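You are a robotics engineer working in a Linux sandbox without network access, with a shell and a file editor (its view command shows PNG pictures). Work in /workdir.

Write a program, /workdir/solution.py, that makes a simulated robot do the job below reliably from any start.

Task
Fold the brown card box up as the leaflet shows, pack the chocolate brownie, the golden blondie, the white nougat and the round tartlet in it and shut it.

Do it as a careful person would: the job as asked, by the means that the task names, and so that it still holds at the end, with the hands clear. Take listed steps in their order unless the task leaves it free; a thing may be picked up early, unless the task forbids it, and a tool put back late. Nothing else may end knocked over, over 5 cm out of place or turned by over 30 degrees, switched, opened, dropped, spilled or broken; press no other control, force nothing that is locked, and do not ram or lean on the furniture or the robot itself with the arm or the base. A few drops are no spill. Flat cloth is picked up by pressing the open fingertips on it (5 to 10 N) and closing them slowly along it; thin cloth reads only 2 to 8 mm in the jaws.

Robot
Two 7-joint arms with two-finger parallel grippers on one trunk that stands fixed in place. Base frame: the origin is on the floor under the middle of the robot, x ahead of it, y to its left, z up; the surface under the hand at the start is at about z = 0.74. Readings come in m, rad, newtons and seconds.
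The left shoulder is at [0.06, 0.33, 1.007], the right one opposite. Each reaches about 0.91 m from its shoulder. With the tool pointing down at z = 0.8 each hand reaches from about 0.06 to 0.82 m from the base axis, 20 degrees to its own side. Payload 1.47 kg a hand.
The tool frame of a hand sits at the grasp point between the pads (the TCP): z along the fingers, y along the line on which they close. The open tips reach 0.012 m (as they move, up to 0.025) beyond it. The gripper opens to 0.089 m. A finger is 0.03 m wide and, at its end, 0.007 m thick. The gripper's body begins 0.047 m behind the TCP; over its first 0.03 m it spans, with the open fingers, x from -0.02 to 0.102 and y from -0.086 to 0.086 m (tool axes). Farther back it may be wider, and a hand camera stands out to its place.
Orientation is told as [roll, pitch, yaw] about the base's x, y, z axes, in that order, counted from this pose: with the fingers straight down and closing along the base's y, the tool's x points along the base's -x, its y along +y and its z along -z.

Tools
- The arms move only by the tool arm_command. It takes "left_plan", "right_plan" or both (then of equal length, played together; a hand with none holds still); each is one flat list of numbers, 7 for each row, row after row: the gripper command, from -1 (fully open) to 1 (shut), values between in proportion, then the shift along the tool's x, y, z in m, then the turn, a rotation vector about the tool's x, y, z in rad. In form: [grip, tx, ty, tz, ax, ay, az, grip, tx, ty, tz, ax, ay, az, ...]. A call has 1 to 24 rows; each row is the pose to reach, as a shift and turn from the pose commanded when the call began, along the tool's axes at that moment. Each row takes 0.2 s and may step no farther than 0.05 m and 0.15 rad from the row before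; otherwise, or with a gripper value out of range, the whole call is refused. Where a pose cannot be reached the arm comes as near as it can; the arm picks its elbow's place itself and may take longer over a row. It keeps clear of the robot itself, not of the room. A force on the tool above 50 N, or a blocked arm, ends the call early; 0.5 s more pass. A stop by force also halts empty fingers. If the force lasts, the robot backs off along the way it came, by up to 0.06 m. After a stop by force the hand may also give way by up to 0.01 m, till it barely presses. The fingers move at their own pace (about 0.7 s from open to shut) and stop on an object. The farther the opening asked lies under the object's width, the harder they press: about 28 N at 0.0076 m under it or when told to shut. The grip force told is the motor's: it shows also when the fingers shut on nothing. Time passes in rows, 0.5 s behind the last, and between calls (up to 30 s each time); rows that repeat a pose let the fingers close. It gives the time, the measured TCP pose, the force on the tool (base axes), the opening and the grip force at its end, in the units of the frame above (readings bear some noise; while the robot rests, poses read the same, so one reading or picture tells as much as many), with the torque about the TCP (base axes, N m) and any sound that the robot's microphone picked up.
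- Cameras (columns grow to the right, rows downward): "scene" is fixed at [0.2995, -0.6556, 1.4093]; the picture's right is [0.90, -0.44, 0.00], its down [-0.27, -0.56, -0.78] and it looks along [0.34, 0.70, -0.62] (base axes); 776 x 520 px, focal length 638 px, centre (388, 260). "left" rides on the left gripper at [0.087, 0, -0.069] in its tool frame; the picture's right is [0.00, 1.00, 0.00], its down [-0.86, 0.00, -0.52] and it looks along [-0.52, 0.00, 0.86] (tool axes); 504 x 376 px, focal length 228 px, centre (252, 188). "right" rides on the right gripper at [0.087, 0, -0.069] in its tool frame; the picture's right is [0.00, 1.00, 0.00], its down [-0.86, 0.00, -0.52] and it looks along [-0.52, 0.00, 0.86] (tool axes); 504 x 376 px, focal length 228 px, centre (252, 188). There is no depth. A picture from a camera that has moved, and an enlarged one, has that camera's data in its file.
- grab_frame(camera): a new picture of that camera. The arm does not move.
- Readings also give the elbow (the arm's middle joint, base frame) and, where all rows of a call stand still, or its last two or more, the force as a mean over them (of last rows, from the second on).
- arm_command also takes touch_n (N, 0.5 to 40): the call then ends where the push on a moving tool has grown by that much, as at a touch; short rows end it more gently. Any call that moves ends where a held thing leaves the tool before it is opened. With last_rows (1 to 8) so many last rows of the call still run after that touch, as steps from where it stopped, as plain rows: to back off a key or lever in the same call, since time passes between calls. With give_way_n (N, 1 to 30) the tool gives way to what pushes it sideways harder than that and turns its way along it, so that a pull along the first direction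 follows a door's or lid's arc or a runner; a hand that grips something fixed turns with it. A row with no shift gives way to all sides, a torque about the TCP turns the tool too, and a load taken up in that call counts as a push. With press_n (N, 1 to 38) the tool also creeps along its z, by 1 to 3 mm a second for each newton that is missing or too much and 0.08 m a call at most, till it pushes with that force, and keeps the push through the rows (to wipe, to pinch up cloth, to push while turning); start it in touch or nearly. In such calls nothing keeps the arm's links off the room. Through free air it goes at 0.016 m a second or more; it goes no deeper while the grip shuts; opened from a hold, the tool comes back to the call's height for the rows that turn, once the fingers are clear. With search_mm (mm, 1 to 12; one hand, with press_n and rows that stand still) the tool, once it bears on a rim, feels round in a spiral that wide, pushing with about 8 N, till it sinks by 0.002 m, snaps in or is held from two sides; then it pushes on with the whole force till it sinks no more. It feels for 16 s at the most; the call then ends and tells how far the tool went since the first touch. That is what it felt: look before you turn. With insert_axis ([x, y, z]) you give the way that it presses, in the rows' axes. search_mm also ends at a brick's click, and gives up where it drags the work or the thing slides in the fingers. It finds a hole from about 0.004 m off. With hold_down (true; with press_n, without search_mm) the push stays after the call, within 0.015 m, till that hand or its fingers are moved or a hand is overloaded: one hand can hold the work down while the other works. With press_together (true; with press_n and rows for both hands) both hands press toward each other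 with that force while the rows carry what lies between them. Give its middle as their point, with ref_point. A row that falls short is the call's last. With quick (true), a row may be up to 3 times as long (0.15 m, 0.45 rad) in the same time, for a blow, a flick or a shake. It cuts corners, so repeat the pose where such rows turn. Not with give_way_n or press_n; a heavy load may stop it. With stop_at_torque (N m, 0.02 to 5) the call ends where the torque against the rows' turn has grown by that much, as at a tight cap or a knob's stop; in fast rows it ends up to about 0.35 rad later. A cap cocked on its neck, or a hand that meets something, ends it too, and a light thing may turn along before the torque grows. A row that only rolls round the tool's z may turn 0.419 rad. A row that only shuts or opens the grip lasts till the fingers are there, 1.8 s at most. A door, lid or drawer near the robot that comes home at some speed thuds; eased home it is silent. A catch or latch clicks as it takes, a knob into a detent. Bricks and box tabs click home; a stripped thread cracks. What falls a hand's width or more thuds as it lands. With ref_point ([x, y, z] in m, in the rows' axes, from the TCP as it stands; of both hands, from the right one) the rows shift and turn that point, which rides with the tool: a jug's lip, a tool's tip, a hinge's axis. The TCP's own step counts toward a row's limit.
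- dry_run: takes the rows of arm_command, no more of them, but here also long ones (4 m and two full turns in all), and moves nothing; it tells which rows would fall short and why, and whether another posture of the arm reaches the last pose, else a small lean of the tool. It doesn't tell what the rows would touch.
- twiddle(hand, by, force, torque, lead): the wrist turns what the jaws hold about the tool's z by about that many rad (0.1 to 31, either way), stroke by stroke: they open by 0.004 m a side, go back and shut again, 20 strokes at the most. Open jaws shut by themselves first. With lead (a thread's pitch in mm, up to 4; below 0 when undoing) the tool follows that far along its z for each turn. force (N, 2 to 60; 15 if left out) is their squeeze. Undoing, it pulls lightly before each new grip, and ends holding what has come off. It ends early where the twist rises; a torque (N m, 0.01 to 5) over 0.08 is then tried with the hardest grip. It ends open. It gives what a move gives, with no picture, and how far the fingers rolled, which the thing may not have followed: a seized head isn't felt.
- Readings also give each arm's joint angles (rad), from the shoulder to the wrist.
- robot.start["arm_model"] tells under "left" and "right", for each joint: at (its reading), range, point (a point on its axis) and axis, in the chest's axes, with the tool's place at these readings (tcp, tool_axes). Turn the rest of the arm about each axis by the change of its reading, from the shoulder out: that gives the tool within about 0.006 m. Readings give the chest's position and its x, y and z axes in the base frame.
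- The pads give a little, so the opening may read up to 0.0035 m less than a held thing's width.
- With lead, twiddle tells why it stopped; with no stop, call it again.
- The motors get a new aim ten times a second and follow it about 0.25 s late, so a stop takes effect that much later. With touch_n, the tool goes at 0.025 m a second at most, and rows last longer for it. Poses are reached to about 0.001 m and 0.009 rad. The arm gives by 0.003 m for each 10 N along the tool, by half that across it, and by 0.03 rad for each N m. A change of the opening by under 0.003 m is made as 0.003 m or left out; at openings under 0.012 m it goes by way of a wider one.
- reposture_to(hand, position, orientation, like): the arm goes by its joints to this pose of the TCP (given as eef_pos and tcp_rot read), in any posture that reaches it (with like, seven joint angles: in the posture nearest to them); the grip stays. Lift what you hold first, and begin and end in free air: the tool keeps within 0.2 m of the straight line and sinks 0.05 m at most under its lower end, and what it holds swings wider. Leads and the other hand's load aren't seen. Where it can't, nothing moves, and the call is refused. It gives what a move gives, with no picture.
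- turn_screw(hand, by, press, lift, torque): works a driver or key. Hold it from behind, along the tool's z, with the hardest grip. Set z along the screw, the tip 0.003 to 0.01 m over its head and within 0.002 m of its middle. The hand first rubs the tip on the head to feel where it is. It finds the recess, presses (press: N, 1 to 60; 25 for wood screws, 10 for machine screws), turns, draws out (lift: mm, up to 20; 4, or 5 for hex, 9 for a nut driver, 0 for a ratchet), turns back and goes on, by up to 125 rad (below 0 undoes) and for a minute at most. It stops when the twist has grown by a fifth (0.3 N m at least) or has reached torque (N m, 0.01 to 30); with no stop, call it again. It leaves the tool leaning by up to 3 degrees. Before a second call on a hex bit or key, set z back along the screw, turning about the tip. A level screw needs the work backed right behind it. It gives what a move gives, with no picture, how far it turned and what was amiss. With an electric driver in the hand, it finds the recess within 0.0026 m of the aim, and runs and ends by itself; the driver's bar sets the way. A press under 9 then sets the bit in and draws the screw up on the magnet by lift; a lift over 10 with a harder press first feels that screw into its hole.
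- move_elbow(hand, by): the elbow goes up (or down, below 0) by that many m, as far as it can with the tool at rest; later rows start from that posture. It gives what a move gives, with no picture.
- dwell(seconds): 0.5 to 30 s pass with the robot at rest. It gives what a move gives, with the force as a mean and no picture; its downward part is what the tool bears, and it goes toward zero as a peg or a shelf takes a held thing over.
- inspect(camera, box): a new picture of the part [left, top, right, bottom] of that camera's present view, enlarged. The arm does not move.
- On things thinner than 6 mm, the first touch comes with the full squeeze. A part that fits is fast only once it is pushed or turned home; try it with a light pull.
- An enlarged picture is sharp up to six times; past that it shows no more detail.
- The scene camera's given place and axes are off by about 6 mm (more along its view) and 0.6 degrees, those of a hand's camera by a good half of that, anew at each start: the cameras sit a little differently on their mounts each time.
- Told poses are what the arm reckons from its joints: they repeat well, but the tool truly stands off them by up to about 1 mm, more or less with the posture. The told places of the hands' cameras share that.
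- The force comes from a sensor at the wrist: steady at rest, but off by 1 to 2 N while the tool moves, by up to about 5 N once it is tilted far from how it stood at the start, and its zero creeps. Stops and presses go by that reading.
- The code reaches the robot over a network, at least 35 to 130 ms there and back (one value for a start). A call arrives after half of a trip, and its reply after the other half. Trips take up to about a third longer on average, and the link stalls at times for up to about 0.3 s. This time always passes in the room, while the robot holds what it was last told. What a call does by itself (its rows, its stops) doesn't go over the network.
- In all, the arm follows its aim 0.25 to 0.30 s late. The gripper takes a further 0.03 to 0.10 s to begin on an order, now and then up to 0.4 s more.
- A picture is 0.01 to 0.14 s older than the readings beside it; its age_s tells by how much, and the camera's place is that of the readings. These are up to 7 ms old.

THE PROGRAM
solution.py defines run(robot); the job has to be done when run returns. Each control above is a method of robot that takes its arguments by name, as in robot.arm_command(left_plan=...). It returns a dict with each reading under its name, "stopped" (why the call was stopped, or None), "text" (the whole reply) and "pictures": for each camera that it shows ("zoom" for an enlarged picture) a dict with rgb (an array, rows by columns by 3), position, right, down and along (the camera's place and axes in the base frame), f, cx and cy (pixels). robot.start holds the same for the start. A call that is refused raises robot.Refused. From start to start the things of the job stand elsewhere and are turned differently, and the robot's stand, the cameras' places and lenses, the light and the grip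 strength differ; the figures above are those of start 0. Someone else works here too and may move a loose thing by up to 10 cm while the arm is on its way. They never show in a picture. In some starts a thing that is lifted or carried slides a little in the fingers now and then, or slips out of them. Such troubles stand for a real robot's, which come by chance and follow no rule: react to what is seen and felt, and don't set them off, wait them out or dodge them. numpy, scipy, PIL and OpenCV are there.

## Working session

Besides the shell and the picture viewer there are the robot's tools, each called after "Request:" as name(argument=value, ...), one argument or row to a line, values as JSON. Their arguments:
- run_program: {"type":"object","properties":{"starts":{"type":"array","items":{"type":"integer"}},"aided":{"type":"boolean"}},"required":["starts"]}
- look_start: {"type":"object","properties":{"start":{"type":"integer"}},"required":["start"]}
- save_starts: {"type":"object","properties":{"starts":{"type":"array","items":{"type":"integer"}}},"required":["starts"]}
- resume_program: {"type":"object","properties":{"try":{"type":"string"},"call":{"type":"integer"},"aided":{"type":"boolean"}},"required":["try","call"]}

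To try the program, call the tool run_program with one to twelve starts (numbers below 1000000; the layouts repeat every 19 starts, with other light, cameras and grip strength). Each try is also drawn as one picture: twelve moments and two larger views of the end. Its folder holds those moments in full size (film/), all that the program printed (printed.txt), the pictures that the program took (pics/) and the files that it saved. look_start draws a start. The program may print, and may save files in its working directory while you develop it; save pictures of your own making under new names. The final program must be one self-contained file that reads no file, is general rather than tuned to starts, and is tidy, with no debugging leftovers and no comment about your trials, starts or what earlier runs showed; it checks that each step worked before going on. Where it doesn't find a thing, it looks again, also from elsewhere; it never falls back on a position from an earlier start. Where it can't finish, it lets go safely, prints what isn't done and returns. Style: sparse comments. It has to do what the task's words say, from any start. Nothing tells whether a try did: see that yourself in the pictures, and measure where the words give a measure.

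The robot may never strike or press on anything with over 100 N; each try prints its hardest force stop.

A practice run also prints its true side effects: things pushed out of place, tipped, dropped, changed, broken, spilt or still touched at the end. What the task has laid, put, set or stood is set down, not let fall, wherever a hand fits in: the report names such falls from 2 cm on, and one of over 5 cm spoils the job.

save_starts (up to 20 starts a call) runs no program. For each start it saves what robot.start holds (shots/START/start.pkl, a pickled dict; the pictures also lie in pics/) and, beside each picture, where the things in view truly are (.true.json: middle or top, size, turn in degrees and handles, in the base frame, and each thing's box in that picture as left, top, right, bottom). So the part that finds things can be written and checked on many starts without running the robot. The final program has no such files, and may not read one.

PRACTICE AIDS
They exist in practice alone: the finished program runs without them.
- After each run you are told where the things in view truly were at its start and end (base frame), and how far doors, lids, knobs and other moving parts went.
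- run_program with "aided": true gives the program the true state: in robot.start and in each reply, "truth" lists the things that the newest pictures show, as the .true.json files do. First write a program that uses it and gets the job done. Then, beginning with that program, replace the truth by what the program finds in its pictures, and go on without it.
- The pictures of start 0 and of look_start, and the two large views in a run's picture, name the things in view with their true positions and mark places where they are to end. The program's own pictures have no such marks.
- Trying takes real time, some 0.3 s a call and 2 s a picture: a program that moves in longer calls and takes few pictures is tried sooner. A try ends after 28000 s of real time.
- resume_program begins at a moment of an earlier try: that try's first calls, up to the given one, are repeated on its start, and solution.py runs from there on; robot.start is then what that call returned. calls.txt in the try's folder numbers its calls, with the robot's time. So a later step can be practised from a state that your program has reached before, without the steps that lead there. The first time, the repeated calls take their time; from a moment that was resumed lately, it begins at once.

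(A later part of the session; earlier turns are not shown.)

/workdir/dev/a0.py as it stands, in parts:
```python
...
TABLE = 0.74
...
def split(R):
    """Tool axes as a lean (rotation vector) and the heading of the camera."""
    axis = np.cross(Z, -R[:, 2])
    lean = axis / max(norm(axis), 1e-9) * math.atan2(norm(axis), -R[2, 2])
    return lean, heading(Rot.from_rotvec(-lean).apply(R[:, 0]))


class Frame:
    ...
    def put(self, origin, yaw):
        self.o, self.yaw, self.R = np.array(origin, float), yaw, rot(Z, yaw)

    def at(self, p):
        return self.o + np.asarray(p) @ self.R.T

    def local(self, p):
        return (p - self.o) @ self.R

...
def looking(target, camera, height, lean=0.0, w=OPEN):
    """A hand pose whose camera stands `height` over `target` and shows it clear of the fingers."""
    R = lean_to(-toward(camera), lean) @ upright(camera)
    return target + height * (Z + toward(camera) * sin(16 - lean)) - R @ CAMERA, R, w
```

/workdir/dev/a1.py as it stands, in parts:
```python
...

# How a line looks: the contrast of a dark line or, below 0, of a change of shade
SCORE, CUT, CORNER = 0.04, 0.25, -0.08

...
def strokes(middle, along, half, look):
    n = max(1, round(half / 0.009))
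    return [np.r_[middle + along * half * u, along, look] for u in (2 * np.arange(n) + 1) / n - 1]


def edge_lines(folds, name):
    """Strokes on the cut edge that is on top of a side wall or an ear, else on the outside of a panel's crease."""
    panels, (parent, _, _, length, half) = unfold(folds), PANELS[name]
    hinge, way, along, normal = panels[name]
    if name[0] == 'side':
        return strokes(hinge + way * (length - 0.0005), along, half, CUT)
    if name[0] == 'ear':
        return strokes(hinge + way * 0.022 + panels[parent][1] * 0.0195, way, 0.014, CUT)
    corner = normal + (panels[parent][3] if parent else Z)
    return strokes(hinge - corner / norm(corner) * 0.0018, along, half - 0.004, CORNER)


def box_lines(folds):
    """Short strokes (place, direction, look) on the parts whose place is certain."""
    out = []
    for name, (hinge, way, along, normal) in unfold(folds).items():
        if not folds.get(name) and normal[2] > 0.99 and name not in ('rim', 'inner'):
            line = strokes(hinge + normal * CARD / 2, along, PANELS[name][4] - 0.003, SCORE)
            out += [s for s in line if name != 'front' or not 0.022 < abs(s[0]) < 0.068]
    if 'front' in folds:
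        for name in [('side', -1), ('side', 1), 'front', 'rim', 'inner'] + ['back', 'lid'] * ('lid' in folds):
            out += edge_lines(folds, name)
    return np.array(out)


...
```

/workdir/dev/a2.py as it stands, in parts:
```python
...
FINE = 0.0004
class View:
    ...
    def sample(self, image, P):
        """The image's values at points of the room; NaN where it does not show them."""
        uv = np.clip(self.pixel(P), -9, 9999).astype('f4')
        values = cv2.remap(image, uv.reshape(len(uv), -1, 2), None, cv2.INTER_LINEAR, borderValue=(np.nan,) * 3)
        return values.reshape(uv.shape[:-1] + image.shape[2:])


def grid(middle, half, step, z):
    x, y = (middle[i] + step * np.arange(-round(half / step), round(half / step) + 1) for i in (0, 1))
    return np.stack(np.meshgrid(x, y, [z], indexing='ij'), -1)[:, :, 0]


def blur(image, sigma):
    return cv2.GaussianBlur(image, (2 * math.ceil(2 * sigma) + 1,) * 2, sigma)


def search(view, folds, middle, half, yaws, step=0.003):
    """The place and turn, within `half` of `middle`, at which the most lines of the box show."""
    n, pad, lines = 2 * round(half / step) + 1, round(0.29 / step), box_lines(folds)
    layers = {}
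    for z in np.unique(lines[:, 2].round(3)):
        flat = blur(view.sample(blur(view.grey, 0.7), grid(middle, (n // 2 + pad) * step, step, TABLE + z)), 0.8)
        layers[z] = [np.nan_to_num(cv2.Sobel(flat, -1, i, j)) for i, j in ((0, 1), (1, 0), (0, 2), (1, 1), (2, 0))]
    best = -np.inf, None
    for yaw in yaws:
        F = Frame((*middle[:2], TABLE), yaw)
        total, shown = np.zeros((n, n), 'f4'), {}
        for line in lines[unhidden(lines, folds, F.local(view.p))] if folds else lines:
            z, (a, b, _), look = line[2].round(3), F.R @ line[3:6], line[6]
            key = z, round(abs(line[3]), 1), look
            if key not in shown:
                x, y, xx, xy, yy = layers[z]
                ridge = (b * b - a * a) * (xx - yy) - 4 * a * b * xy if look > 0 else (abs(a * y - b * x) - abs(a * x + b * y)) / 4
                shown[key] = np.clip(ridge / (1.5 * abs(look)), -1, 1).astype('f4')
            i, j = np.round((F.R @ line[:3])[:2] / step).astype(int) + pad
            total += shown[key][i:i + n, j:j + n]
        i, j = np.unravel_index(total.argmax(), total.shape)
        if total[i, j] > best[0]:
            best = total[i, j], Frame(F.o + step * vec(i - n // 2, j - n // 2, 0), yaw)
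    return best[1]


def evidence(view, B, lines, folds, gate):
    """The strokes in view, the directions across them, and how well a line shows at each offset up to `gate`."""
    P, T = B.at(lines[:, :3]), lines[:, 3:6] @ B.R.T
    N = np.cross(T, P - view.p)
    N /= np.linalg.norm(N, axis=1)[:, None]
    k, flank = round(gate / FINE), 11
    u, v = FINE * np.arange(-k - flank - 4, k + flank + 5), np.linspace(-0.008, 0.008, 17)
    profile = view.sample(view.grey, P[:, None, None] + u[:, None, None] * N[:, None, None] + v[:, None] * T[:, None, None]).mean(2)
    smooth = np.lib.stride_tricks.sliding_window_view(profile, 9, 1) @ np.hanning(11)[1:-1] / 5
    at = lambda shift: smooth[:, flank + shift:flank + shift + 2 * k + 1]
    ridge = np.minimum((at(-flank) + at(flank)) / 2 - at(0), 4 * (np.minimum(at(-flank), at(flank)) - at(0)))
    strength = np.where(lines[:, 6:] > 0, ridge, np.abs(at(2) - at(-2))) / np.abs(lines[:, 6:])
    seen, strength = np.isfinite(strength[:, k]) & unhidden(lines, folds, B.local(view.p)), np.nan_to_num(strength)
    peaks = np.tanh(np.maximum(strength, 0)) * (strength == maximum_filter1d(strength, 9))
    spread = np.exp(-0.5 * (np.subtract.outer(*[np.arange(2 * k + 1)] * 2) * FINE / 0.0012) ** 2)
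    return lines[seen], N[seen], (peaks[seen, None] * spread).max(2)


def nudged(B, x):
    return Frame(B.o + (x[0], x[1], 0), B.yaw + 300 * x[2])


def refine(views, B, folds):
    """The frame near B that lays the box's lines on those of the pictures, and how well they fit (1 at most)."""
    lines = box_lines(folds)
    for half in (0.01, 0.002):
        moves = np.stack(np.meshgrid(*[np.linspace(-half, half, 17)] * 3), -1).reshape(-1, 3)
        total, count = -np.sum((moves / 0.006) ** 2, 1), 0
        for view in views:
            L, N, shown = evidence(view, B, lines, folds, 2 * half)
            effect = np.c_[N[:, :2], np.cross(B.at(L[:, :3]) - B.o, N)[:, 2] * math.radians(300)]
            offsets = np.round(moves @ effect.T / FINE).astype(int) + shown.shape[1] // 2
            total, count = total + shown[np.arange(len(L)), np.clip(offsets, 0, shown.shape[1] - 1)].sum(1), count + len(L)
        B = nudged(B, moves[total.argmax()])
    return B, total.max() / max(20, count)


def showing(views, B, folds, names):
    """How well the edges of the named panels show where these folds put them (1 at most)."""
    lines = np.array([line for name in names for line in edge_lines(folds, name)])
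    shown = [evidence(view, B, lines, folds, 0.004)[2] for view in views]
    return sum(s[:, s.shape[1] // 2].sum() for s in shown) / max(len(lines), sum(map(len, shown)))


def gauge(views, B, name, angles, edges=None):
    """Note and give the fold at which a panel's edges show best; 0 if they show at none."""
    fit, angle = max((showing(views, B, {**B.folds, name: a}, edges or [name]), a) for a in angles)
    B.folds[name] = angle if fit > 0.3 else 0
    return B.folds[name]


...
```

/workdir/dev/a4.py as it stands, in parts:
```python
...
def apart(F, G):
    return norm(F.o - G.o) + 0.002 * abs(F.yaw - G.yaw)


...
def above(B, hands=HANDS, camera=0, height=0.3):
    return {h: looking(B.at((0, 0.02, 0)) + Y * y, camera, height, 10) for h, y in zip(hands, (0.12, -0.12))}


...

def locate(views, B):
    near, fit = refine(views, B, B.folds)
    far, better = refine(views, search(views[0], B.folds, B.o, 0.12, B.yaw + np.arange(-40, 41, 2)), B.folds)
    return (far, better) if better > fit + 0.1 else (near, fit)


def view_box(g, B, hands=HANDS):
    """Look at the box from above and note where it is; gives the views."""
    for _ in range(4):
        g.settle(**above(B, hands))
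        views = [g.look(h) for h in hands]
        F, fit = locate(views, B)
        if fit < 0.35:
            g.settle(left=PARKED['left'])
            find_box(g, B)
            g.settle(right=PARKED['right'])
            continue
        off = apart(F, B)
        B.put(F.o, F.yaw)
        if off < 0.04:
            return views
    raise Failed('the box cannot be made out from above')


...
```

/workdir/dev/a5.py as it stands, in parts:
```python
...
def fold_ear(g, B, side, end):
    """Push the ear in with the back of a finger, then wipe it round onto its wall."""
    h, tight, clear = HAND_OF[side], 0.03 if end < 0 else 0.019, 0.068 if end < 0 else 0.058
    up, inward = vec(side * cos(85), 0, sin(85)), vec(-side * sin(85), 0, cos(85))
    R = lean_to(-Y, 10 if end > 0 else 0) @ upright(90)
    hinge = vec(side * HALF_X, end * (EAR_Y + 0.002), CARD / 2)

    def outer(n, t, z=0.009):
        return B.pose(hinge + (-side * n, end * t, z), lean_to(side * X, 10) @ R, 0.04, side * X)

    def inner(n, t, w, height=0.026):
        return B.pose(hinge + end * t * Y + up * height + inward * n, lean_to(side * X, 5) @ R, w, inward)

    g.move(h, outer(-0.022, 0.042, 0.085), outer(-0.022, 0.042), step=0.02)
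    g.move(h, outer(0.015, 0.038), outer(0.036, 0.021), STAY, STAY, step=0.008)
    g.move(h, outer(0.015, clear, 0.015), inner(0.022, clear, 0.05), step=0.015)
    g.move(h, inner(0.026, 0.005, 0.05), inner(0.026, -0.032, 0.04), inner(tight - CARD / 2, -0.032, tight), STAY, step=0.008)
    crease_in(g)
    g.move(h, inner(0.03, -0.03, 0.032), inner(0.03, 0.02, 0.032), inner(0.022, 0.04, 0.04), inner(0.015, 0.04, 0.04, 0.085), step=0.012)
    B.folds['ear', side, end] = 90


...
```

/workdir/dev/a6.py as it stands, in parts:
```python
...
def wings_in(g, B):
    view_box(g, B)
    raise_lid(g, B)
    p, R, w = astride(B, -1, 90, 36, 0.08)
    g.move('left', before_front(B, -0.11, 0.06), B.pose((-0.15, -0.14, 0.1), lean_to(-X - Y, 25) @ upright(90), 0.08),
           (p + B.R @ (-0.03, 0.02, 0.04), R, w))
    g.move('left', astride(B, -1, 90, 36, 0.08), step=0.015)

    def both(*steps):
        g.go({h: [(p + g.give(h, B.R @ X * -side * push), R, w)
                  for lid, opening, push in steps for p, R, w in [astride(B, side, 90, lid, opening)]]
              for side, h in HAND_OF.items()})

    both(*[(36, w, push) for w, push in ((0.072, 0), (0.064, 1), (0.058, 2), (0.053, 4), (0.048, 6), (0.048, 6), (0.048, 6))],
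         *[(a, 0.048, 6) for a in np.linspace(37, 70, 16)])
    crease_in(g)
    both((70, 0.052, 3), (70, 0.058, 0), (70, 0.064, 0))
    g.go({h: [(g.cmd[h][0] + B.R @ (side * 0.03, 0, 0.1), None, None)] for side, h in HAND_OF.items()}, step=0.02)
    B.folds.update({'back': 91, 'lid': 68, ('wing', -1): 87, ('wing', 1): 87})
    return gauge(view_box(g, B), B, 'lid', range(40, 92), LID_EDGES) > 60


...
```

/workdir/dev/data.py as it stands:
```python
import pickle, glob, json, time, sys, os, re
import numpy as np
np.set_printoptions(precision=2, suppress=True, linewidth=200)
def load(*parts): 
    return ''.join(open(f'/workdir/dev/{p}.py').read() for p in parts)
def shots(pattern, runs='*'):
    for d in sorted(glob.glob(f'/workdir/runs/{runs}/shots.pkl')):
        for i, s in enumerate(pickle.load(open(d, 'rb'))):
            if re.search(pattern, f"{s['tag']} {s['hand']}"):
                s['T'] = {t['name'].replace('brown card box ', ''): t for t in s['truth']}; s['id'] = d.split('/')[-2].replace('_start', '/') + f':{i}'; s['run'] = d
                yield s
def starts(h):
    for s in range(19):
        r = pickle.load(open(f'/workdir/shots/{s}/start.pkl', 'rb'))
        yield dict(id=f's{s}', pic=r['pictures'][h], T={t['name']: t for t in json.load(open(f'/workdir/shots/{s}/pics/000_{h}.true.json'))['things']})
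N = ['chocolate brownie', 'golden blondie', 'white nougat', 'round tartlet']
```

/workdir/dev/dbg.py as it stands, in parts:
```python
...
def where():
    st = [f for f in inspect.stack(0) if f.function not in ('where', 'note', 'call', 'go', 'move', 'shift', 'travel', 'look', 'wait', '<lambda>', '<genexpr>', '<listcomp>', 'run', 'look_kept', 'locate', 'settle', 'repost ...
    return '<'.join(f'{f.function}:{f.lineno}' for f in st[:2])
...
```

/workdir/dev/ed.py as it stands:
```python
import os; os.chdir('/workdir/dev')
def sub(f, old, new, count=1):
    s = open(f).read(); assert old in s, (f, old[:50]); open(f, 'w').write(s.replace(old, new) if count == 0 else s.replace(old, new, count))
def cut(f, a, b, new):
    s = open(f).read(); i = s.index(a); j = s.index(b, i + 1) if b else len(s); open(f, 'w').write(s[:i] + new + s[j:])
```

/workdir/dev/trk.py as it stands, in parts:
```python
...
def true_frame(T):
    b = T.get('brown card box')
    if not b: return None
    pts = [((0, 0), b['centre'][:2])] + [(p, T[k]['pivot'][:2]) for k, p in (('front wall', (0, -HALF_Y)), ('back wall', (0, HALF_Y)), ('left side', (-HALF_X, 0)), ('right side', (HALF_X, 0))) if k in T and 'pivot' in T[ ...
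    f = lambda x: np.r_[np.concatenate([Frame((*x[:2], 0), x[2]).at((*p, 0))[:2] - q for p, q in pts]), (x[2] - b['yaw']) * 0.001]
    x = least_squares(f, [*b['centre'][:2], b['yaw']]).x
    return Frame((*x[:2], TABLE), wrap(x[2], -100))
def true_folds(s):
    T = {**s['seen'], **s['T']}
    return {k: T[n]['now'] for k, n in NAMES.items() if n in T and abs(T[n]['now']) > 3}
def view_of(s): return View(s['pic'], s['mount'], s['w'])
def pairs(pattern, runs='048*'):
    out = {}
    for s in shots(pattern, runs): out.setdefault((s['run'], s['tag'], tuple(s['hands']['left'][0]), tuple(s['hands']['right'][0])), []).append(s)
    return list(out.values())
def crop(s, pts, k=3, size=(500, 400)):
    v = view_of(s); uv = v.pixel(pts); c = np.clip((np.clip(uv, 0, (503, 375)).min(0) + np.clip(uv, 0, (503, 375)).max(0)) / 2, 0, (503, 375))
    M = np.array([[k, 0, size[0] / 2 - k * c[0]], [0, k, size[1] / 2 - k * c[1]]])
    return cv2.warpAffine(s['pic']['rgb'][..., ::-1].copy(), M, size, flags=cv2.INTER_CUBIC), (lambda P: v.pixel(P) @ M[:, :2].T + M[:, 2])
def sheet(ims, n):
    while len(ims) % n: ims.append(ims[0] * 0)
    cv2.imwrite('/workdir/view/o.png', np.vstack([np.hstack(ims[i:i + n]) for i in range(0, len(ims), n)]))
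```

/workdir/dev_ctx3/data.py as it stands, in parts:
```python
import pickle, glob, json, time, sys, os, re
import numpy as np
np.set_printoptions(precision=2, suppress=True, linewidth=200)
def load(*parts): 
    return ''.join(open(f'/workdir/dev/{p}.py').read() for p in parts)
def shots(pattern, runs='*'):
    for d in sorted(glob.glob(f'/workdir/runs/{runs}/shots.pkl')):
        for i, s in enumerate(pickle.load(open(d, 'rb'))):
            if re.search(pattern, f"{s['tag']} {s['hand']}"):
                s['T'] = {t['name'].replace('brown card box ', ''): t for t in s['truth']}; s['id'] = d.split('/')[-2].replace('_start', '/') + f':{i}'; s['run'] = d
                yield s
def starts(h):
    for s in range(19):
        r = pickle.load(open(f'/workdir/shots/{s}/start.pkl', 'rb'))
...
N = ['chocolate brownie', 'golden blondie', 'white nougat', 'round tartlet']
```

View /workdir/view/o.png

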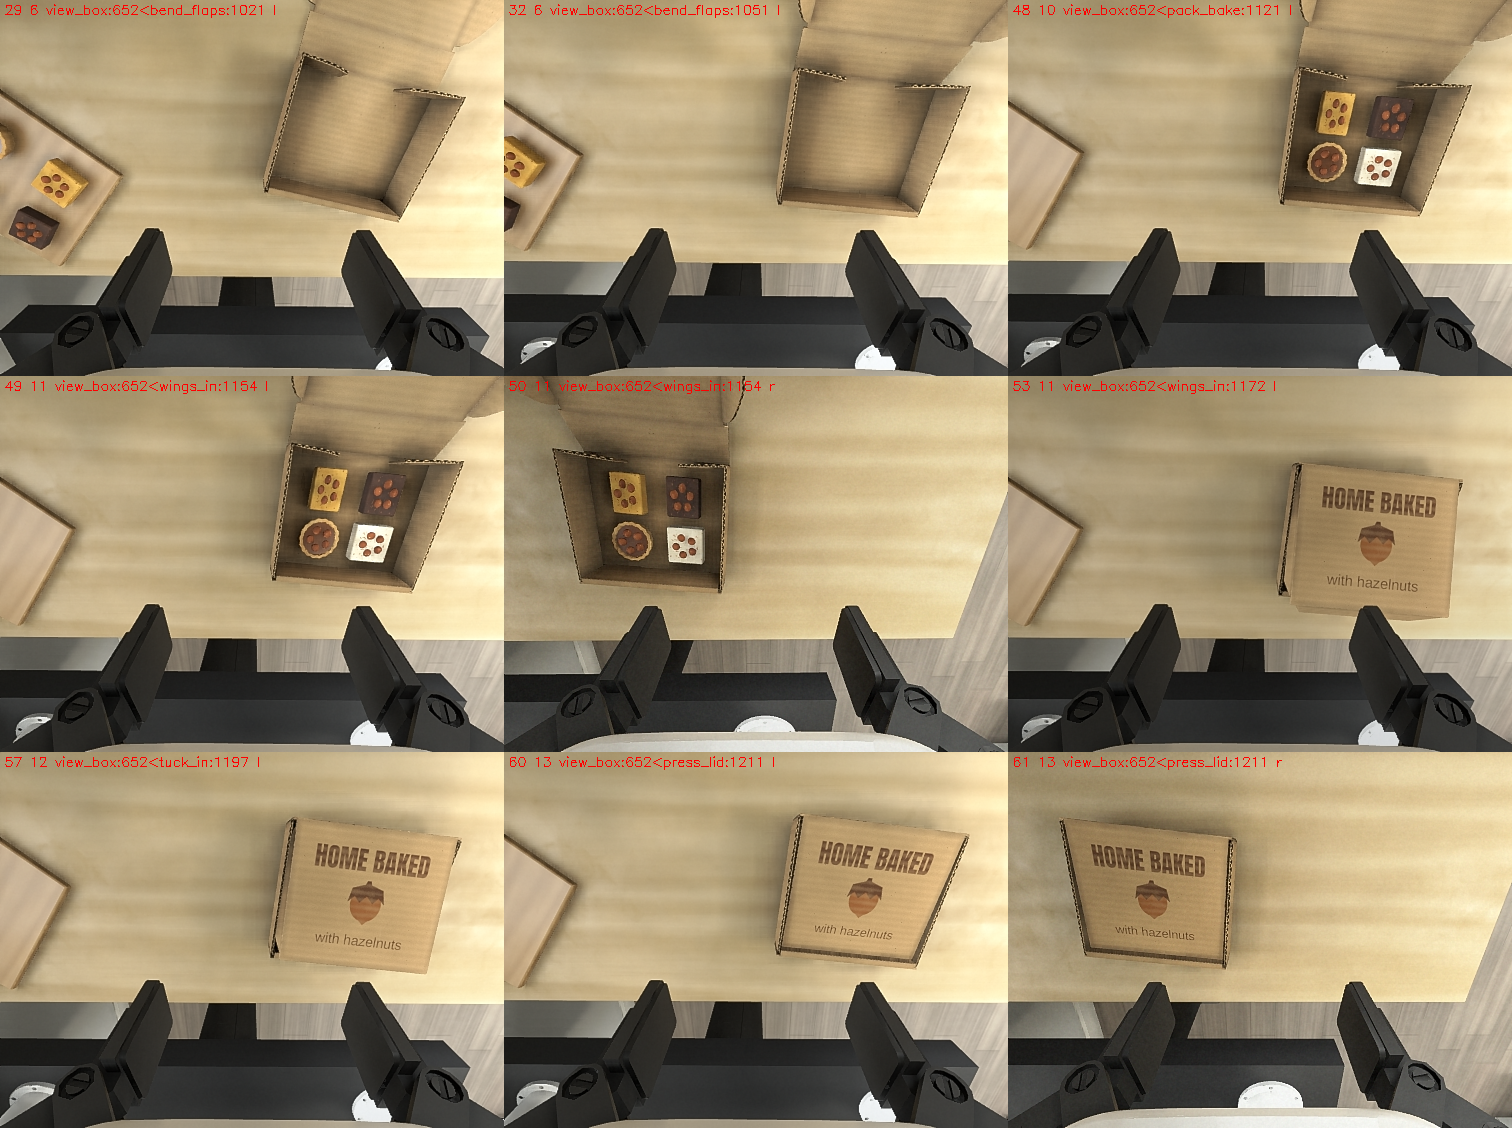

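```bash
cd /workdir/dev; cp -r /workdir/dev /workdir/dev_ctx4; python3 - <<'E'
from ed import *
sub('a1.py', "# How a line looks: the contrast of a dark line or, below 0, of a change of shade\nSCORE, CUT, CORNER = 0.04, 0.25, -0.08",
 "# How a line looks: the contrast of a dark line, of a cut edge's dots or, below 0, of a change of shade\nSCORE, CUT, CORNER = 0.04, 0.1, -0.08")
sub('a1.py', """    if 'front' in folds:
        for name in [('side', -1), ('side', 1), 'front', 'rim', 'inner'] + ['back', 'lid'] * ('lid' in folds):
            out += edge_lines(folds, name)
""", """    raised = [name for name in folds if name[0] in ('side', 'ear') and folds[name] > 70]
    if 'front' in folds:
        raised += ['front', 'rim', 'inner'] + ['back', 'lid', 'tuck'] * ('lid' in folds)
    out += [line for name in raised for line in edge_lines(folds, name)]
""")
sub('a2.py', """    profile = view.sample(view.grey, P[:, None, None] + u[:, None, None] * N[:, None, None] + v[:, None] * T[:, None, None]).mean(2)
""", """    strips = view.sample(view.grey, P[:, None, None] + u[:, None, None] * N[:, None, None] + v[:, None] * T[:, None, None])
    profile = np.where(lines[:, 6:] == CUT, -np.abs(strips[..., 3:] - strips[..., :-3]).mean(2), strips.mean(2))
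""")
sub('a2.py', """    layers = {}
    for z in np.unique(lines[:, 2].round(3)):
        flat = blur(view.sample(blur(view.grey, 0.7), grid(middle, (n // 2 + pad) * step, step, TABLE + z)), 0.8)
        layers[z] = [np.nan_to_num(cv2.Sobel(flat, -1, i, j)) for i, j in ((0, 1), (1, 0), (0, 2), (1, 1), (2, 0))]
""", """    layers, images = {}, (blur(view.grey, 0.7), -blur(np.abs(view.grey - blur(view.grey, 1.2)), 0.7))
    for z, cut in {(line[2].round(3), line[6] == CUT) for line in lines}:
        flat = blur(view.sample(images[int(cut)], grid(middle, (n // 2 + pad) * step, step, TABLE + z)), 0.8)
        layers[z, cut] = [np.nan_to_num(cv2.Sobel(flat, -1, i, j)) for i, j in ((0, 1), (1, 0), (0, 2), (1, 1), (2, 0))]
""")
sub('a2.py', "layers[z]\n", "layers[z, look == CUT]\n")
E
cat > /tmp/g2.py <<'E'
import sys; sys.path.insert(0,'/workdir/dev')
from trk import *
exec(open('/workdir/dev/a4.py').read())
P=pairs(r'view_box',sys.argv[1] if len(sys.argv)>1 else '050*')
rng=np.random.default_rng(0)
def nominal(s):
    f=dict(s['B'][2]); st=int(s['tag'].split()[0])
    for k in f:
        if k[0]=='side' and st<5: f[k]=82
        if k[0]=='ear': f[k]=(87 if st<5 else 90) if k[2]<0 else (95 if 'lid' not in f else 90)
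    return f
for pr in P:
    vs=[view_of(s) for s in pr]; s=pr[-1]; T={**pr[0]['T'],**pr[-1]['T']}; G=true_frame(T); folds=nominal(s)
    if 'pack_bake' in s['tag'] and not s['tag'].startswith('10'): continue
    B=Frame(*s['B'][:2]); B.folds=folds
    t0=time.time(); F,fit=refine(vs,B,folds); t1=time.time()
    t=f"{s['id']:9s} {s['tag'].split()[0]:2s} {len(vs)} near {G.local(F.o)[:2]*1000} {F.yaw-G.yaw:.1f} f{fit:.2f} |"
    for k in range(2):
        C=Frame(G.o+(*rng.uniform(-.08,.08,2),0),G.yaw+rng.uniform(-25,25)); C.folds=folds
        n,fn=refine(vs,C,folds); F,fit=locate(vs,C)
        t+=f" {apart(F,G)*1000:.1f} f{fit:.2f}({fn:.2f})"
    wrong=max(fit for d in ((0.02,0),(-0.02,0),(0,0.02),(0,-0.02),(0,0.045),(0,-0.045),(0.03,0.03)) for F,fit in [refine(vs,Frame(G.at((*d,0)),G.yaw),folds)] if apart(F,G)>0.006)
    t+=f" wrong {wrong:.2f}"
    for name in folds:
        if name[0] in('side','ear') and int(s['tag'].split()[0])<5:
            F.folds=dict(folds); t+=f" {name[0][0]}{gauge(vs,F,name,range(14,100,2) if name[0]=='side' else range(10,125,3))}"
    if 'lid' in folds: F.folds=dict(folds); t+=f" lid {gauge(vs,F,'lid',range(40,94),[('wing', -1), ('wing', 1), 'tuck'])}/{T['lid']['now']:.0f}"
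    print(t)
print(t1-t0,time.time()-t1)
E
python3 /tmp/g2.py
```

```text
050/0:12  1  2 near [ 1.21 -0.89] 0.2 f0.73 | 1.4 f0.73(0.11) 2.1 f0.72(0.05) wrong 0.56 s80
050/0:16  2  2 near [ 1.41 -0.86] 0.2 f0.74 | 1.8 f0.74(0.22) 1.8 f0.75(0.08) wrong 0.69 s80 s80
050/0:20  3  2 near [ 1.67 -0.21] -0.0 f0.74 | 1.4 f0.74(0.06) 1.8 f0.74(0.15) wrong 0.62 s80 s80 e79 e97
050/0:24  4  2 near [1.17 0.12] 0.1 f0.75 | 1.5 f0.74(0.10) 1.7 f0.74(0.12) wrong 0.55 s80 s80 e82 e94 e79 e97
050/0:28  6  2 near [ 1.22 -0.63] 0.0 f0.82 | 1.2 f0.82(0.17) 1.3 f0.82(0.13) wrong 0.52
050/0:30  6  1 near [ 1.6  -1.09] 0.2 f0.81 | 1.8 f0.83(0.18) 2.3 f0.84(0.23) wrong 0.62
050/0:46  10 1 near [ 1.33 -0.87] 0.2 f0.86 | 2.2 f0.85(0.24) 2.2 f0.85(0.19) wrong 0.67
050/0:48  11 2 near [ 1.3 -1. ] 0.1 f0.83 | 2.0 f0.83(0.26) 1.9 f0.83(0.30) wrong 0.66
050/0:52  11 2 near [ 1.27 26.89] 0.0 f0.45 | 2.5 f0.76(0.15) 1.9 f0.75(0.19) wrong 0.59 lid 68/68
050/0:56  12 2 near [ 1.11 -0.8 ] 0.2 f0.75 | 23.5 f0.56(0.25) 22.9 f0.55(0.10) wrong 0.57 lid 74/77
050/0:59  13 2 near [ 1.13 -1.05] 0.2 f0.79 | 2.1 f0.79(0.20) 1.8 f0.79(0.29) wrong 0.64 lid 88/92
050/12:13 1  2 near [-0.34 -0.87] 0.1 f0.84 | 1.1 f0.84(0.14) 1.0 f0.84(0.10) wrong 0.68 s80
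050/12:17 2  2 near [ 0.17 -0.89] -0.0 f0.86 | 1.0 f0.86(0.14) 1.0 f0.86(0.08) wrong 0.78 s82 s82
050/4:14  1  2 near [-1.31  1.15] -0.1 f0.88 | 1.9 f0.87(0.15) 1.7 f0.88(0.18) wrong 0.70 s82
050/4:18  2  2 near [-1.46  0.92] -0.1 f0.82 | 2.0 f0.82(0.14) 2.3 f0.82(0.09) wrong 0.75 s80 s82
050/4:22  3  2 near [-1.43  1.02] -0.1 f0.86 | 2.3 f0.86(0.06) 2.5 f0.86(0.05) wrong 0.70 s80 s82 e85 e94
050/4:26  4  2 near [-1.67  1.17] -0.2 f0.85 | 2.3 f0.86(0.07) 2.0 f0.84(0.23) wrong 0.63 s82 s80 e85 e94 e85 e94
050/4:30  6  2 near [-1.45  1.12] -0.0 f0.83 | 2.0 f0.85(0.12) 2.0 f0.83(0.19) wrong 0.56
050/4:32  6  1 near [-1.36  1.31] 0.2 f0.88 | 2.6 f0.89(0.20) 2.1 f0.87(0.12) wrong 0.79
050/4:48  10 1 near [-1.11  1.33] 0.1 f0.88 | 10.4 f0.82(0.26) 10.2 f0.81(0.10) wrong 0.81
050/4:50  11 2 near [-1.33  1.29] -0.4 f0.83 | 1.8 f0.84(0.24) 1.7 f0.83(0.22) wrong 0.73
050/4:54  11 2 near [-0.84 28.75] -0.3 f0.38 | 8.9 f0.48(0.09) 29.3 f0.53(0.53) wrong 0.59 lid 90/68
050/4:58  12 2 near [-0.88  1.17] -0.2 f0.70 | 1.7 f0.66(0.15) 8.5 f0.46(0.24) wrong 0.55 lid 78/77
050/4:61  13 2 near [-0.58  0.69] 0.0 f0.84 | 1.4 f0.85(0.22) 1.0 f0.85(0.20) wrong 0.64 lid 93/92
050/8:14  1  2 near [-0.61  0.17] -0.2 f0.81 | 0.9 f0.81(0.10) 1.3 f0.82(0.16) wrong 0.63 s82
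050/8:18  2  2 near [-1.2   0.62] -0.1 f0.75 | 1.5 f0.75(0.05) 1.4 f0.75(0.12) wrong 0.65 s80 s80
050/8:22  3  2 near [-0.69  0.46] 0.1 f0.78 | 1.2 f0.77(0.07) 1.6 f0.77(0.18) wrong 0.58 s80 s82 e82 e94
050/8:26  4  2 near [-0.96  0.68] -0.3 f0.68 | 1.7 f0.70(0.08) 1.6 f0.69(0.08) wrong 0.50 s82 s80 e82 e94 e82 e97
050/8:30  6  2 near [-0.15  0.16] -0.1 f0.65 | 0.9 f0.65(0.18) 0.7 f0.65(0.11) wrong 0.45
050/8:32  6  1 near [-0.73 -0.27] 0.3 f0.72 | 9.1 f0.73(0.09) 8.6 f0.71(0.08) wrong 0.55
050/8:48  10 1 near [-0.98 -0.29] 0.3 f0.73 | 8.6 f0.72(0.30) 8.9 f0.71(0.19) wrong 0.64
050/8:50  11 2 near [-0.84  0.08] -0.0 f0.63 | 8.1 f0.59(0.09) 8.6 f0.60(0.26) wrong 0.52
050/8:54  11 2 near [-0.6  27.79] 0.4 f0.34 | 25.2 f0.28(0.15) 111.7 f0.19(0.19) wrong 0.48 lid 0/68
050/8:58  12 2 near [-0.17 -0.32] -0.1 f0.60 | 26.8 f0.42(0.17) 42.4 f0.45(0.21) wrong 0.47 lid 70/76
050/8:61  13 2 near [ 0.33 -0.26] 0.2 f0.73 | 0.6 f0.74(0.20) 0.5 f0.74(0.21) wrong 0.54 lid 93/92
0.08489847183227539 2.2827343940734863
```

```bash
cd /workdir/dev; python3 - <<'E'
from ed import *
cut('a2.py', "def refine(", "def showing(", '''def refine(views, B, folds):
    """The frame near B that lays the box's lines on those of the pictures, and how well they fit both ways (1 at most)."""
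    lines = box_lines(folds)
    for half in (0.01, 0.002):
        moves = np.stack(np.meshgrid(*[np.linspace(-half, half, 17)] * 3), -1).reshape(-1, 3)
        L, N, shown = map(np.concatenate, zip(*[evidence(view, B, lines, folds, 2 * half) for view in views]))
        effect = np.c_[N[:, :2], np.cross(B.at(L[:, :3]) - B.o, N)[:, 2] * math.radians(300)]
        offsets = np.round(moves @ effect.T / FINE).astype(int) + shown.shape[1] // 2
        fits = shown[np.arange(len(L)), np.clip(offsets, 0, shown.shape[1] - 1)]
        i = np.argmax(fits.sum(1) - np.sum((moves / 0.006) ** 2, 1))
        B, across = nudged(B, moves[i]), np.abs(L[:, 3]) > 0.7
    return B, min(fits[i, group].sum() / max(8, group.sum()) for group in (across, ~across))


''')
cut('a4.py', "def locate(", "def view_box(", '''def locate(views, B):
    """The best fit near the last place or anywhere around it; the walls leave the place along them open, so that is tried in steps."""
    guesses = B, search(views[0], B.folds, B.o, 0.12, B.yaw + np.arange(-40, 41, 2))
    return max((refine(views, Frame(F.at(Y * y), F.yaw), B.folds) for F in guesses for y in np.linspace(-0.036, 0.036, 7)),
               key=lambda found: found[1])


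''')
E
python3 /tmp/g2.py | cut -c1-150
```

```text
050/0:12  1  2 near [ 1.21 -0.89] 0.2 f0.63 | 1.9 f0.64(0.08) 1.7 f0.63(0.04) wrong 0.54 s80
050/0:16  2  2 near [ 1.41 -0.86] 0.2 f0.65 | 44.7 f0.70(0.10) 44.6 f0.68(0.02) wrong 0.68 s80 s80
050/0:20  3  2 near [ 1.67 -0.21] -0.0 f0.66 | 1.8 f0.66(0.01) 1.8 f0.64(0.02) wrong 0.62 s80 s80 e79 e97
050/0:24  4  2 near [1.17 0.12] 0.1 f0.73 | 1.5 f0.73(0.10) 1.7 f0.72(0.05) wrong 0.53 s80 s80 e82 e94 e79 e97
050/0:28  6  2 near [ 1.22 -0.63] 0.0 f0.78 | 1.2 f0.80(0.14) 2.2 f0.78(0.07) wrong 0.34
050/0:30  6  1 near [ 1.6  -1.09] 0.2 f0.73 | 2.4 f0.75(0.15) 2.3 f0.74(0.18) wrong 0.45
050/0:46  10 1 near [ 1.33 -0.87] 0.2 f0.77 | 1.7 f0.76(0.23) 2.2 f0.76(0.19) wrong 0.51
050/0:48  11 2 near [ 1.3 -1. ] 0.1 f0.77 | 1.7 f0.78(0.09) 1.9 f0.78(0.20) wrong 0.45
050/0:52  11 2 near [ 1.27 26.89] 0.0 f0.34 | 2.5 f0.73(0.01) 1.9 f0.73(0.05) wrong 0.55 lid 68/68
050/0:56  12 2 near [ 1.11 -0.8 ] 0.2 f0.71 | 1.8 f0.72(0.04) 1.5 f0.73(0.05) wrong 0.52 lid 77/77
050/0:59  13 2 near [ 1.13 -1.05] 0.2 f0.76 | 2.2 f0.78(0.08) 1.9 f0.78(0.09) wrong 0.56 lid 88/92
050/12:13 1  2 near [-0.34 -0.87] 0.1 f0.82 | 1.2 f0.83(0.04) 1.0 f0.83(0.09) wrong 0.57 s82
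050/12:17 2  2 near [ 0.17 -0.89] -0.0 f0.85 | 1.0 f0.86(0.02) 1.0 f0.85(0.07) wrong 0.70 s82 s82
050/4:14  1  2 near [-1.31  1.15] -0.1 f0.85 | 1.5 f0.84(0.14) 1.7 f0.85(0.13) wrong 0.58 s82
050/4:18  2  2 near [-1.46  0.92] -0.1 f0.81 | 2.3 f0.81(0.06) 2.3 f0.82(0.04) wrong 0.72 s80 s82
050/4:22  3  2 near [-1.43  1.02] -0.1 f0.85 | 2.3 f0.86(0.04) 2.0 f0.86(0.03) wrong 0.64 s82 s80 e85 e94
050/4:26  4  2 near [-1.67  1.17] -0.2 f0.82 | 2.3 f0.82(0.04) 1.9 f0.81(0.18) wrong 0.57 s82 s80 e85 e94 e85 e94
050/4:30  6  2 near [-1.45  1.12] -0.0 f0.83 | 1.7 f0.84(0.02) 2.0 f0.82(0.14) wrong 0.45
050/4:32  6  1 near [-1.36  1.31] 0.2 f0.88 | 2.6 f0.88(0.04) 2.1 f0.85(0.10) wrong 0.69
050/4:48  10 1 near [-1.11  1.33] 0.1 f0.87 | 2.9 f0.87(0.12) 2.2 f0.85(0.06) wrong 0.73
050/4:50  11 2 near [-1.33  1.29] -0.4 f0.83 | 1.8 f0.83(0.17) 2.3 f0.82(0.07) wrong 0.63
050/4:54  11 2 near [-0.84 28.75] -0.3 f0.29 | 2.2 f0.68(0.03) 2.5 f0.66(0.51) wrong 0.58 lid 68/68
050/4:58  12 2 near [-0.88  1.17] -0.2 f0.65 | 1.6 f0.71(0.01) 1.5 f0.63(0.04) wrong 0.47 lid 78/77
050/4:61  13 2 near [-0.58  0.69] 0.0 f0.79 | 1.4 f0.79(0.02) 1.0 f0.79(0.12) wrong 0.52 lid 93/92
050/8:14  1  2 near [-0.61  0.17] -0.2 f0.80 | 0.9 f0.80(0.10) 1.3 f0.80(0.15) wrong 0.55 s82
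050/8:18  2  2 near [-1.2   0.62] -0.1 f0.64 | 1.5 f0.66(0.03) 2.2 f0.65(0.05) wrong 0.61 s80 s80
050/8:22  3  2 near [-0.69  0.46] 0.1 f0.68 | 0.9 f0.68(0.07) 1.6 f0.68(0.03) wrong 0.55 s80 s82 e82 e94
050/8:26  4  2 near [-0.96  0.68] -0.3 f0.62 | 1.7 f0.64(0.03) 1.3 f0.63(0.07) wrong 0.47 s82 s82 e82 e94 e82 e97
050/8:30  6  2 near [-0.15  0.16] -0.1 f0.58 | 0.6 f0.59(0.16) 0.7 f0.58(0.10) wrong 0.35
050/8:32  6  1 near [-0.73 -0.27] 0.3 f0.67 | 1.0 f0.66(0.02) 8.6 f0.66(0.02) wrong 0.43
050/8:48  10 1 near [-0.98 -0.29] 0.3 f0.70 | 1.2 f0.70(0.12) 1.1 f0.71(0.12) wrong 0.53
050/8:50  11 2 near [-0.84  0.08] -0.0 f0.56 | 1.1 f0.60(0.07) 8.6 f0.59(0.09) wrong 0.51
050/8:54  11 2 near [-0.6  27.79] 0.4 f0.28 | 5.5 f0.44(0.06) 11.5 f0.29(0.18) wrong 0.42 lid 69/68
050/8:58  12 2 near [-0.17 -0.32] -0.1 f0.55 | 0.5 f0.53(0.02) 0.4 f0.53(0.07) wrong 0.41 lid 76/76
050/8:61  13 2 near [ 0.33 -0.26] 0.2 f0.65 | 0.6 f0.67(0.13) 0.5 f0.67(0.12) wrong 0.47 lid 93/92
0.09562087059020996 4.552953004837036
```

```bash
cd /workdir/dev; cat > /tmp/g3.py <<'E'
import sys; sys.path.insert(0,'/workdir/dev')
from trk import *
P=pairs(sys.argv[2],sys.argv[1]); ims=[]
for pr in P:
    s=pr[-1]; T={**pr[0]['T'],**pr[-1]['T']}; G=true_frame(T); folds=true_folds(s)
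    for q in pr:
        im,px=crop(q,G.at([(0,0,0.06)]),2.2,(500,480)); v=view_of(q)
        L,N,sh=evidence(v,G,box_lines(folds),folds,0.004)
        for l,e in zip(L,sh[:,7:14].max(1)):
            a,b=px(G.at([l[:3]-l[3:6]*0.002,l[:3]+l[3:6]*0.002])); cv2.line(im,tuple(a.astype(int)),tuple(b.astype(int)),(0,int(255*e),int(255*(1-e))),2)
        cv2.putText(im,q['id'],(4,14),0,0.5,(0,0,255),1); ims.append(im)
sheet(ims[:9],3)
E
python3 /tmp/g3.py '050_start8' '^(6|11|12|13) view_box'
```

```text
(no output)
```

View /workdir/view/o.png

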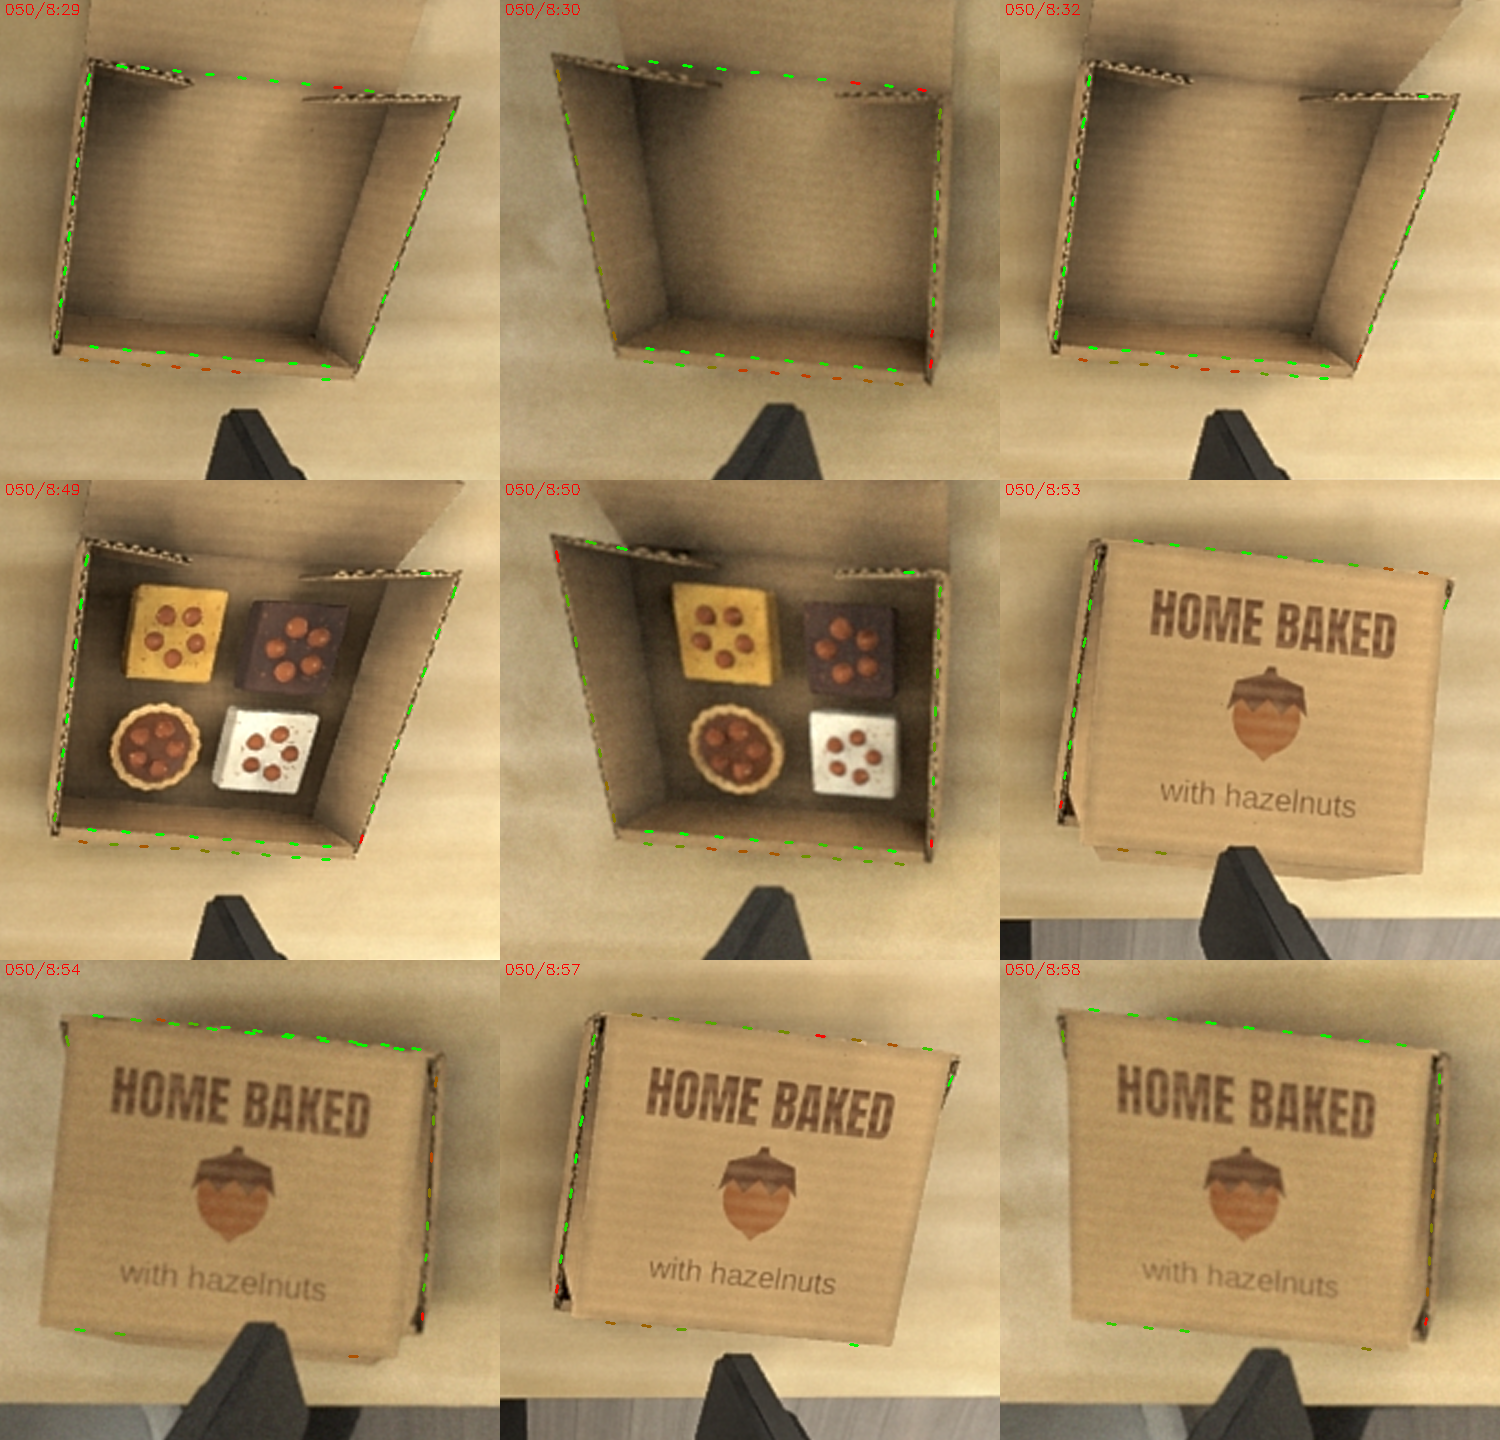

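```bash
cd /workdir/dev; python3 - <<'E'
from ed import *
sub('a1.py', "return strokes(hinge + way * 0.022 + panels[parent][1] * 0.0195, way, 0.014, CUT)", "return strokes(hinge + way * 0.022 + panels[parent][1] * 0.0201, way, 0.014, CUT) * 2")
cut('a4.py', "def locate(", "def view_box(", '''def locate(views, B):
    """The best fit near the last place or anywhere around it; the walls leave the place along them open, so that is tried in steps."""
    guesses = B, search(views[0], B.folds, B.o, 0.12, B.yaw + np.arange(-40, 41, 2))
    fits = [refine(views, Frame(F.at(Y * y), F.yaw), B.folds) for F in guesses for y in np.linspace(-0.033, 0.033, 7)]
    return max(fits, key=lambda found: found[1] - min(0.12, 5 * apart(found[0], B)))


''')
sub('a4.py', "    return {h: looking(B.at((0, 0.02, 0)) + Y * y, camera, height, 10) for h, y in zip(hands, (0.12, -0.12))}",
"    middle = B.at((0, -0.025 if 'lid' in B.folds else 0.02, 0))\n    return {h: looking(middle + Y * y, camera, height, 10) for h, y in zip(hands, (0.12, -0.12))}")
sub('a6.py', "    B.folds.update({'back': 91, 'lid': 68,", "    B.put(B.at(-0.02 * Y), B.yaw)\n    B.folds.update({'back': 91, 'lid': 68,")
sub('a5.py', "B.folds['ear', side, end] = 90", "B.folds['ear', side, end] = 91 + 4 * end")
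E
sed -i 's/t0=time.time(); F,fit=refine(vs,B,folds)/B.put(B.at(-0.02*Y*("wings_in:117" in s["tag"])),B.yaw); t0=time.time(); F,fit=locate(vs,B)/' /tmp/g2.py; python3 /tmp/g2.py | cut -c1-150
```

```text
050/0:12  1  2 near [ 1.15 -0.74] 0.2 f0.63 | 1.9 f0.67(0.08) 1.8 f0.64(0.04) wrong 0.54 s80
050/0:16  2  2 near [ 1.41 -0.86] 0.2 f0.65 | 1.8 f0.65(0.10) 1.8 f0.64(0.02) wrong 0.68 s80 s80
050/0:20  3  2 near [ 1.42 -0.25] 0.3 f0.68 | 2.3 f0.66(0.01) 2.0 f0.67(0.02) wrong 0.49 s80 s80 e85 e94
050/0:24  4  2 near [0.92 0.08] 0.2 f0.73 | 1.7 f0.73(0.09) 1.4 f0.72(0.04) wrong 0.26 s80 s80 e82 e94 e82 e94
050/0:28  6  2 near [ 1.51 -0.45] 0.2 f0.81 | 1.2 f0.79(0.15) 1.6 f0.81(0.07) wrong 0.27
050/0:30  6  1 near [ 1.84 -0.53] 0.1 f0.76 | 2.4 f0.74(0.15) 1.5 f0.76(0.16) wrong 0.32
050/0:46  10 1 near [ 1.43 -0.39] 0.1 f0.79 | 2.0 f0.77(0.18) 2.0 f0.80(0.16) wrong 0.38
050/0:48  11 2 near [ 1.37 -0.46] 0.1 f0.77 | 1.6 f0.76(0.08) 1.9 f0.77(0.20) wrong 0.37
050/0:52  11 2 near [ 1.24 -0.85] 0.3 f0.73 | 2.5 f0.73(0.01) 1.9 f0.73(0.05) wrong 0.55 lid 68/68
050/0:56  12 2 near [ 1.49 -0.49] 0.2 f0.75 | 1.8 f0.72(0.04) 1.9 f0.73(0.05) wrong 0.52 lid 77/77
050/0:59  13 2 near [ 1.35 -0.76] 0.3 f0.77 | 2.4 f0.76(0.08) 2.3 f0.76(0.09) wrong 0.57 lid 88/92
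050/12:13 1  2 near [-0.18 -1.01] 0.2 f0.85 | 1.1 f0.83(0.04) 1.4 f0.84(0.09) wrong 0.57 s80
050/12:17 2  2 near [ 0.28 -0.78] -0.0 f0.86 | 1.0 f0.86(0.02) 1.0 f0.85(0.07) wrong 0.70 s82 s82
050/4:14  1  2 near [-1.31  1.15] -0.1 f0.85 | 1.7 f0.85(0.14) 1.8 f0.85(0.13) wrong 0.58 s82
050/4:18  2  2 near [-1.46  0.92] -0.1 f0.81 | 2.5 f0.81(0.06) 1.9 f0.83(0.04) wrong 0.72 s82 s80
050/4:22  3  2 near [-1.57  1.3 ] -0.3 f0.87 | 1.9 f0.87(0.04) 2.6 f0.87(0.03) wrong 0.47 s80 s82 e85 e94
050/4:26  4  2 near [-1.76  1.21] -0.0 f0.86 | 2.1 f0.86(0.04) 2.1 f0.86(0.16) wrong 0.30 s82 s82 e85 e94 e85 e94
050/4:30  6  2 near [-1.45  1.12] 0.1 f0.84 | 2.0 f0.85(0.02) 1.9 f0.85(0.14) wrong 0.35
050/4:32  6  1 near [-1.1   1.62] -0.1 f0.88 | 2.6 f0.86(0.04) 2.7 f0.86(0.08) wrong 0.47
050/4:48  10 1 near [-1.41  1.81] 0.2 f0.87 | 2.3 f0.87(0.12) 2.6 f0.87(0.07) wrong 0.50
050/4:50  11 2 near [-1.11  1.52] 0.0 f0.83 | 2.1 f0.83(0.16) 2.3 f0.83(0.07) wrong 0.45
050/4:54  11 2 near [-0.72  0.98] 0.1 f0.65 | 2.3 f0.66(0.03) 2.1 f0.67(0.51) wrong 0.58 lid 68/68
050/4:58  12 2 near [-0.88  1.17] -0.2 f0.65 | 1.7 f0.64(0.01) 1.8 f0.64(0.04) wrong 0.47 lid 78/77
050/4:61  13 2 near [-0.37  0.52] 0.0 f0.80 | 0.8 f0.80(0.02) 0.8 f0.79(0.12) wrong 0.52 lid 93/92
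050/8:14  1  2 near [-0.66  0.21] -0.2 f0.80 | 0.9 f0.80(0.10) 0.9 f0.81(0.15) wrong 0.55 s82
050/8:18  2  2 near [-1.    0.69] -0.2 f0.67 | 1.5 f0.66(0.03) 1.3 f0.66(0.05) wrong 0.61 s80 s80
050/8:22  3  2 near [-0.65  0.16] -0.2 f0.68 | 1.2 f0.67(0.05) 1.1 f0.68(0.03) wrong 0.43 s82 s82 e85 e94
050/8:26  4  2 near [-1.08  0.61] -0.3 f0.64 | 1.8 f0.63(0.03) 1.2 f0.62(0.08) wrong 0.26 s82 s80 e85 e94 e82 e94
050/8:30  6  2 near [-0.42  0.39] -0.1 f0.58 | 0.5 f0.59(0.13) 1.5 f0.58(0.10) wrong 0.26
050/8:32  6  1 near [-0.77  0.23] 0.0 f0.72 | 1.3 f0.74(0.02) 1.2 f0.72(0.02) wrong 0.32
050/8:48  10 1 near [-1.16  0.23] 0.3 f0.76 | 1.0 f0.77(0.12) 1.2 f0.77(0.11) wrong 0.38
050/8:50  11 2 near [-0.25  0.41] 0.4 f0.57 | 0.9 f0.56(0.07) 1.0 f0.58(0.09) wrong 0.33
050/8:54  11 2 near [-0.38 -0.22] 0.4 f0.52 | 6.3 f0.43(0.06) 108.9 f0.20(0.18) wrong 0.42 lid 0/68
050/8:58  12 2 near [-0.17 -0.32] -0.1 f0.55 | 0.2 f0.53(0.02) 0.3 f0.53(0.07) wrong 0.41 lid 76/76
050/8:61  13 2 near [-0.05 -0.11] 0.3 f0.69 | 0.6 f0.67(0.13) 0.5 f0.67(0.12) wrong 0.47 lid 93/92
1.8270294666290283 4.97122859954834
```

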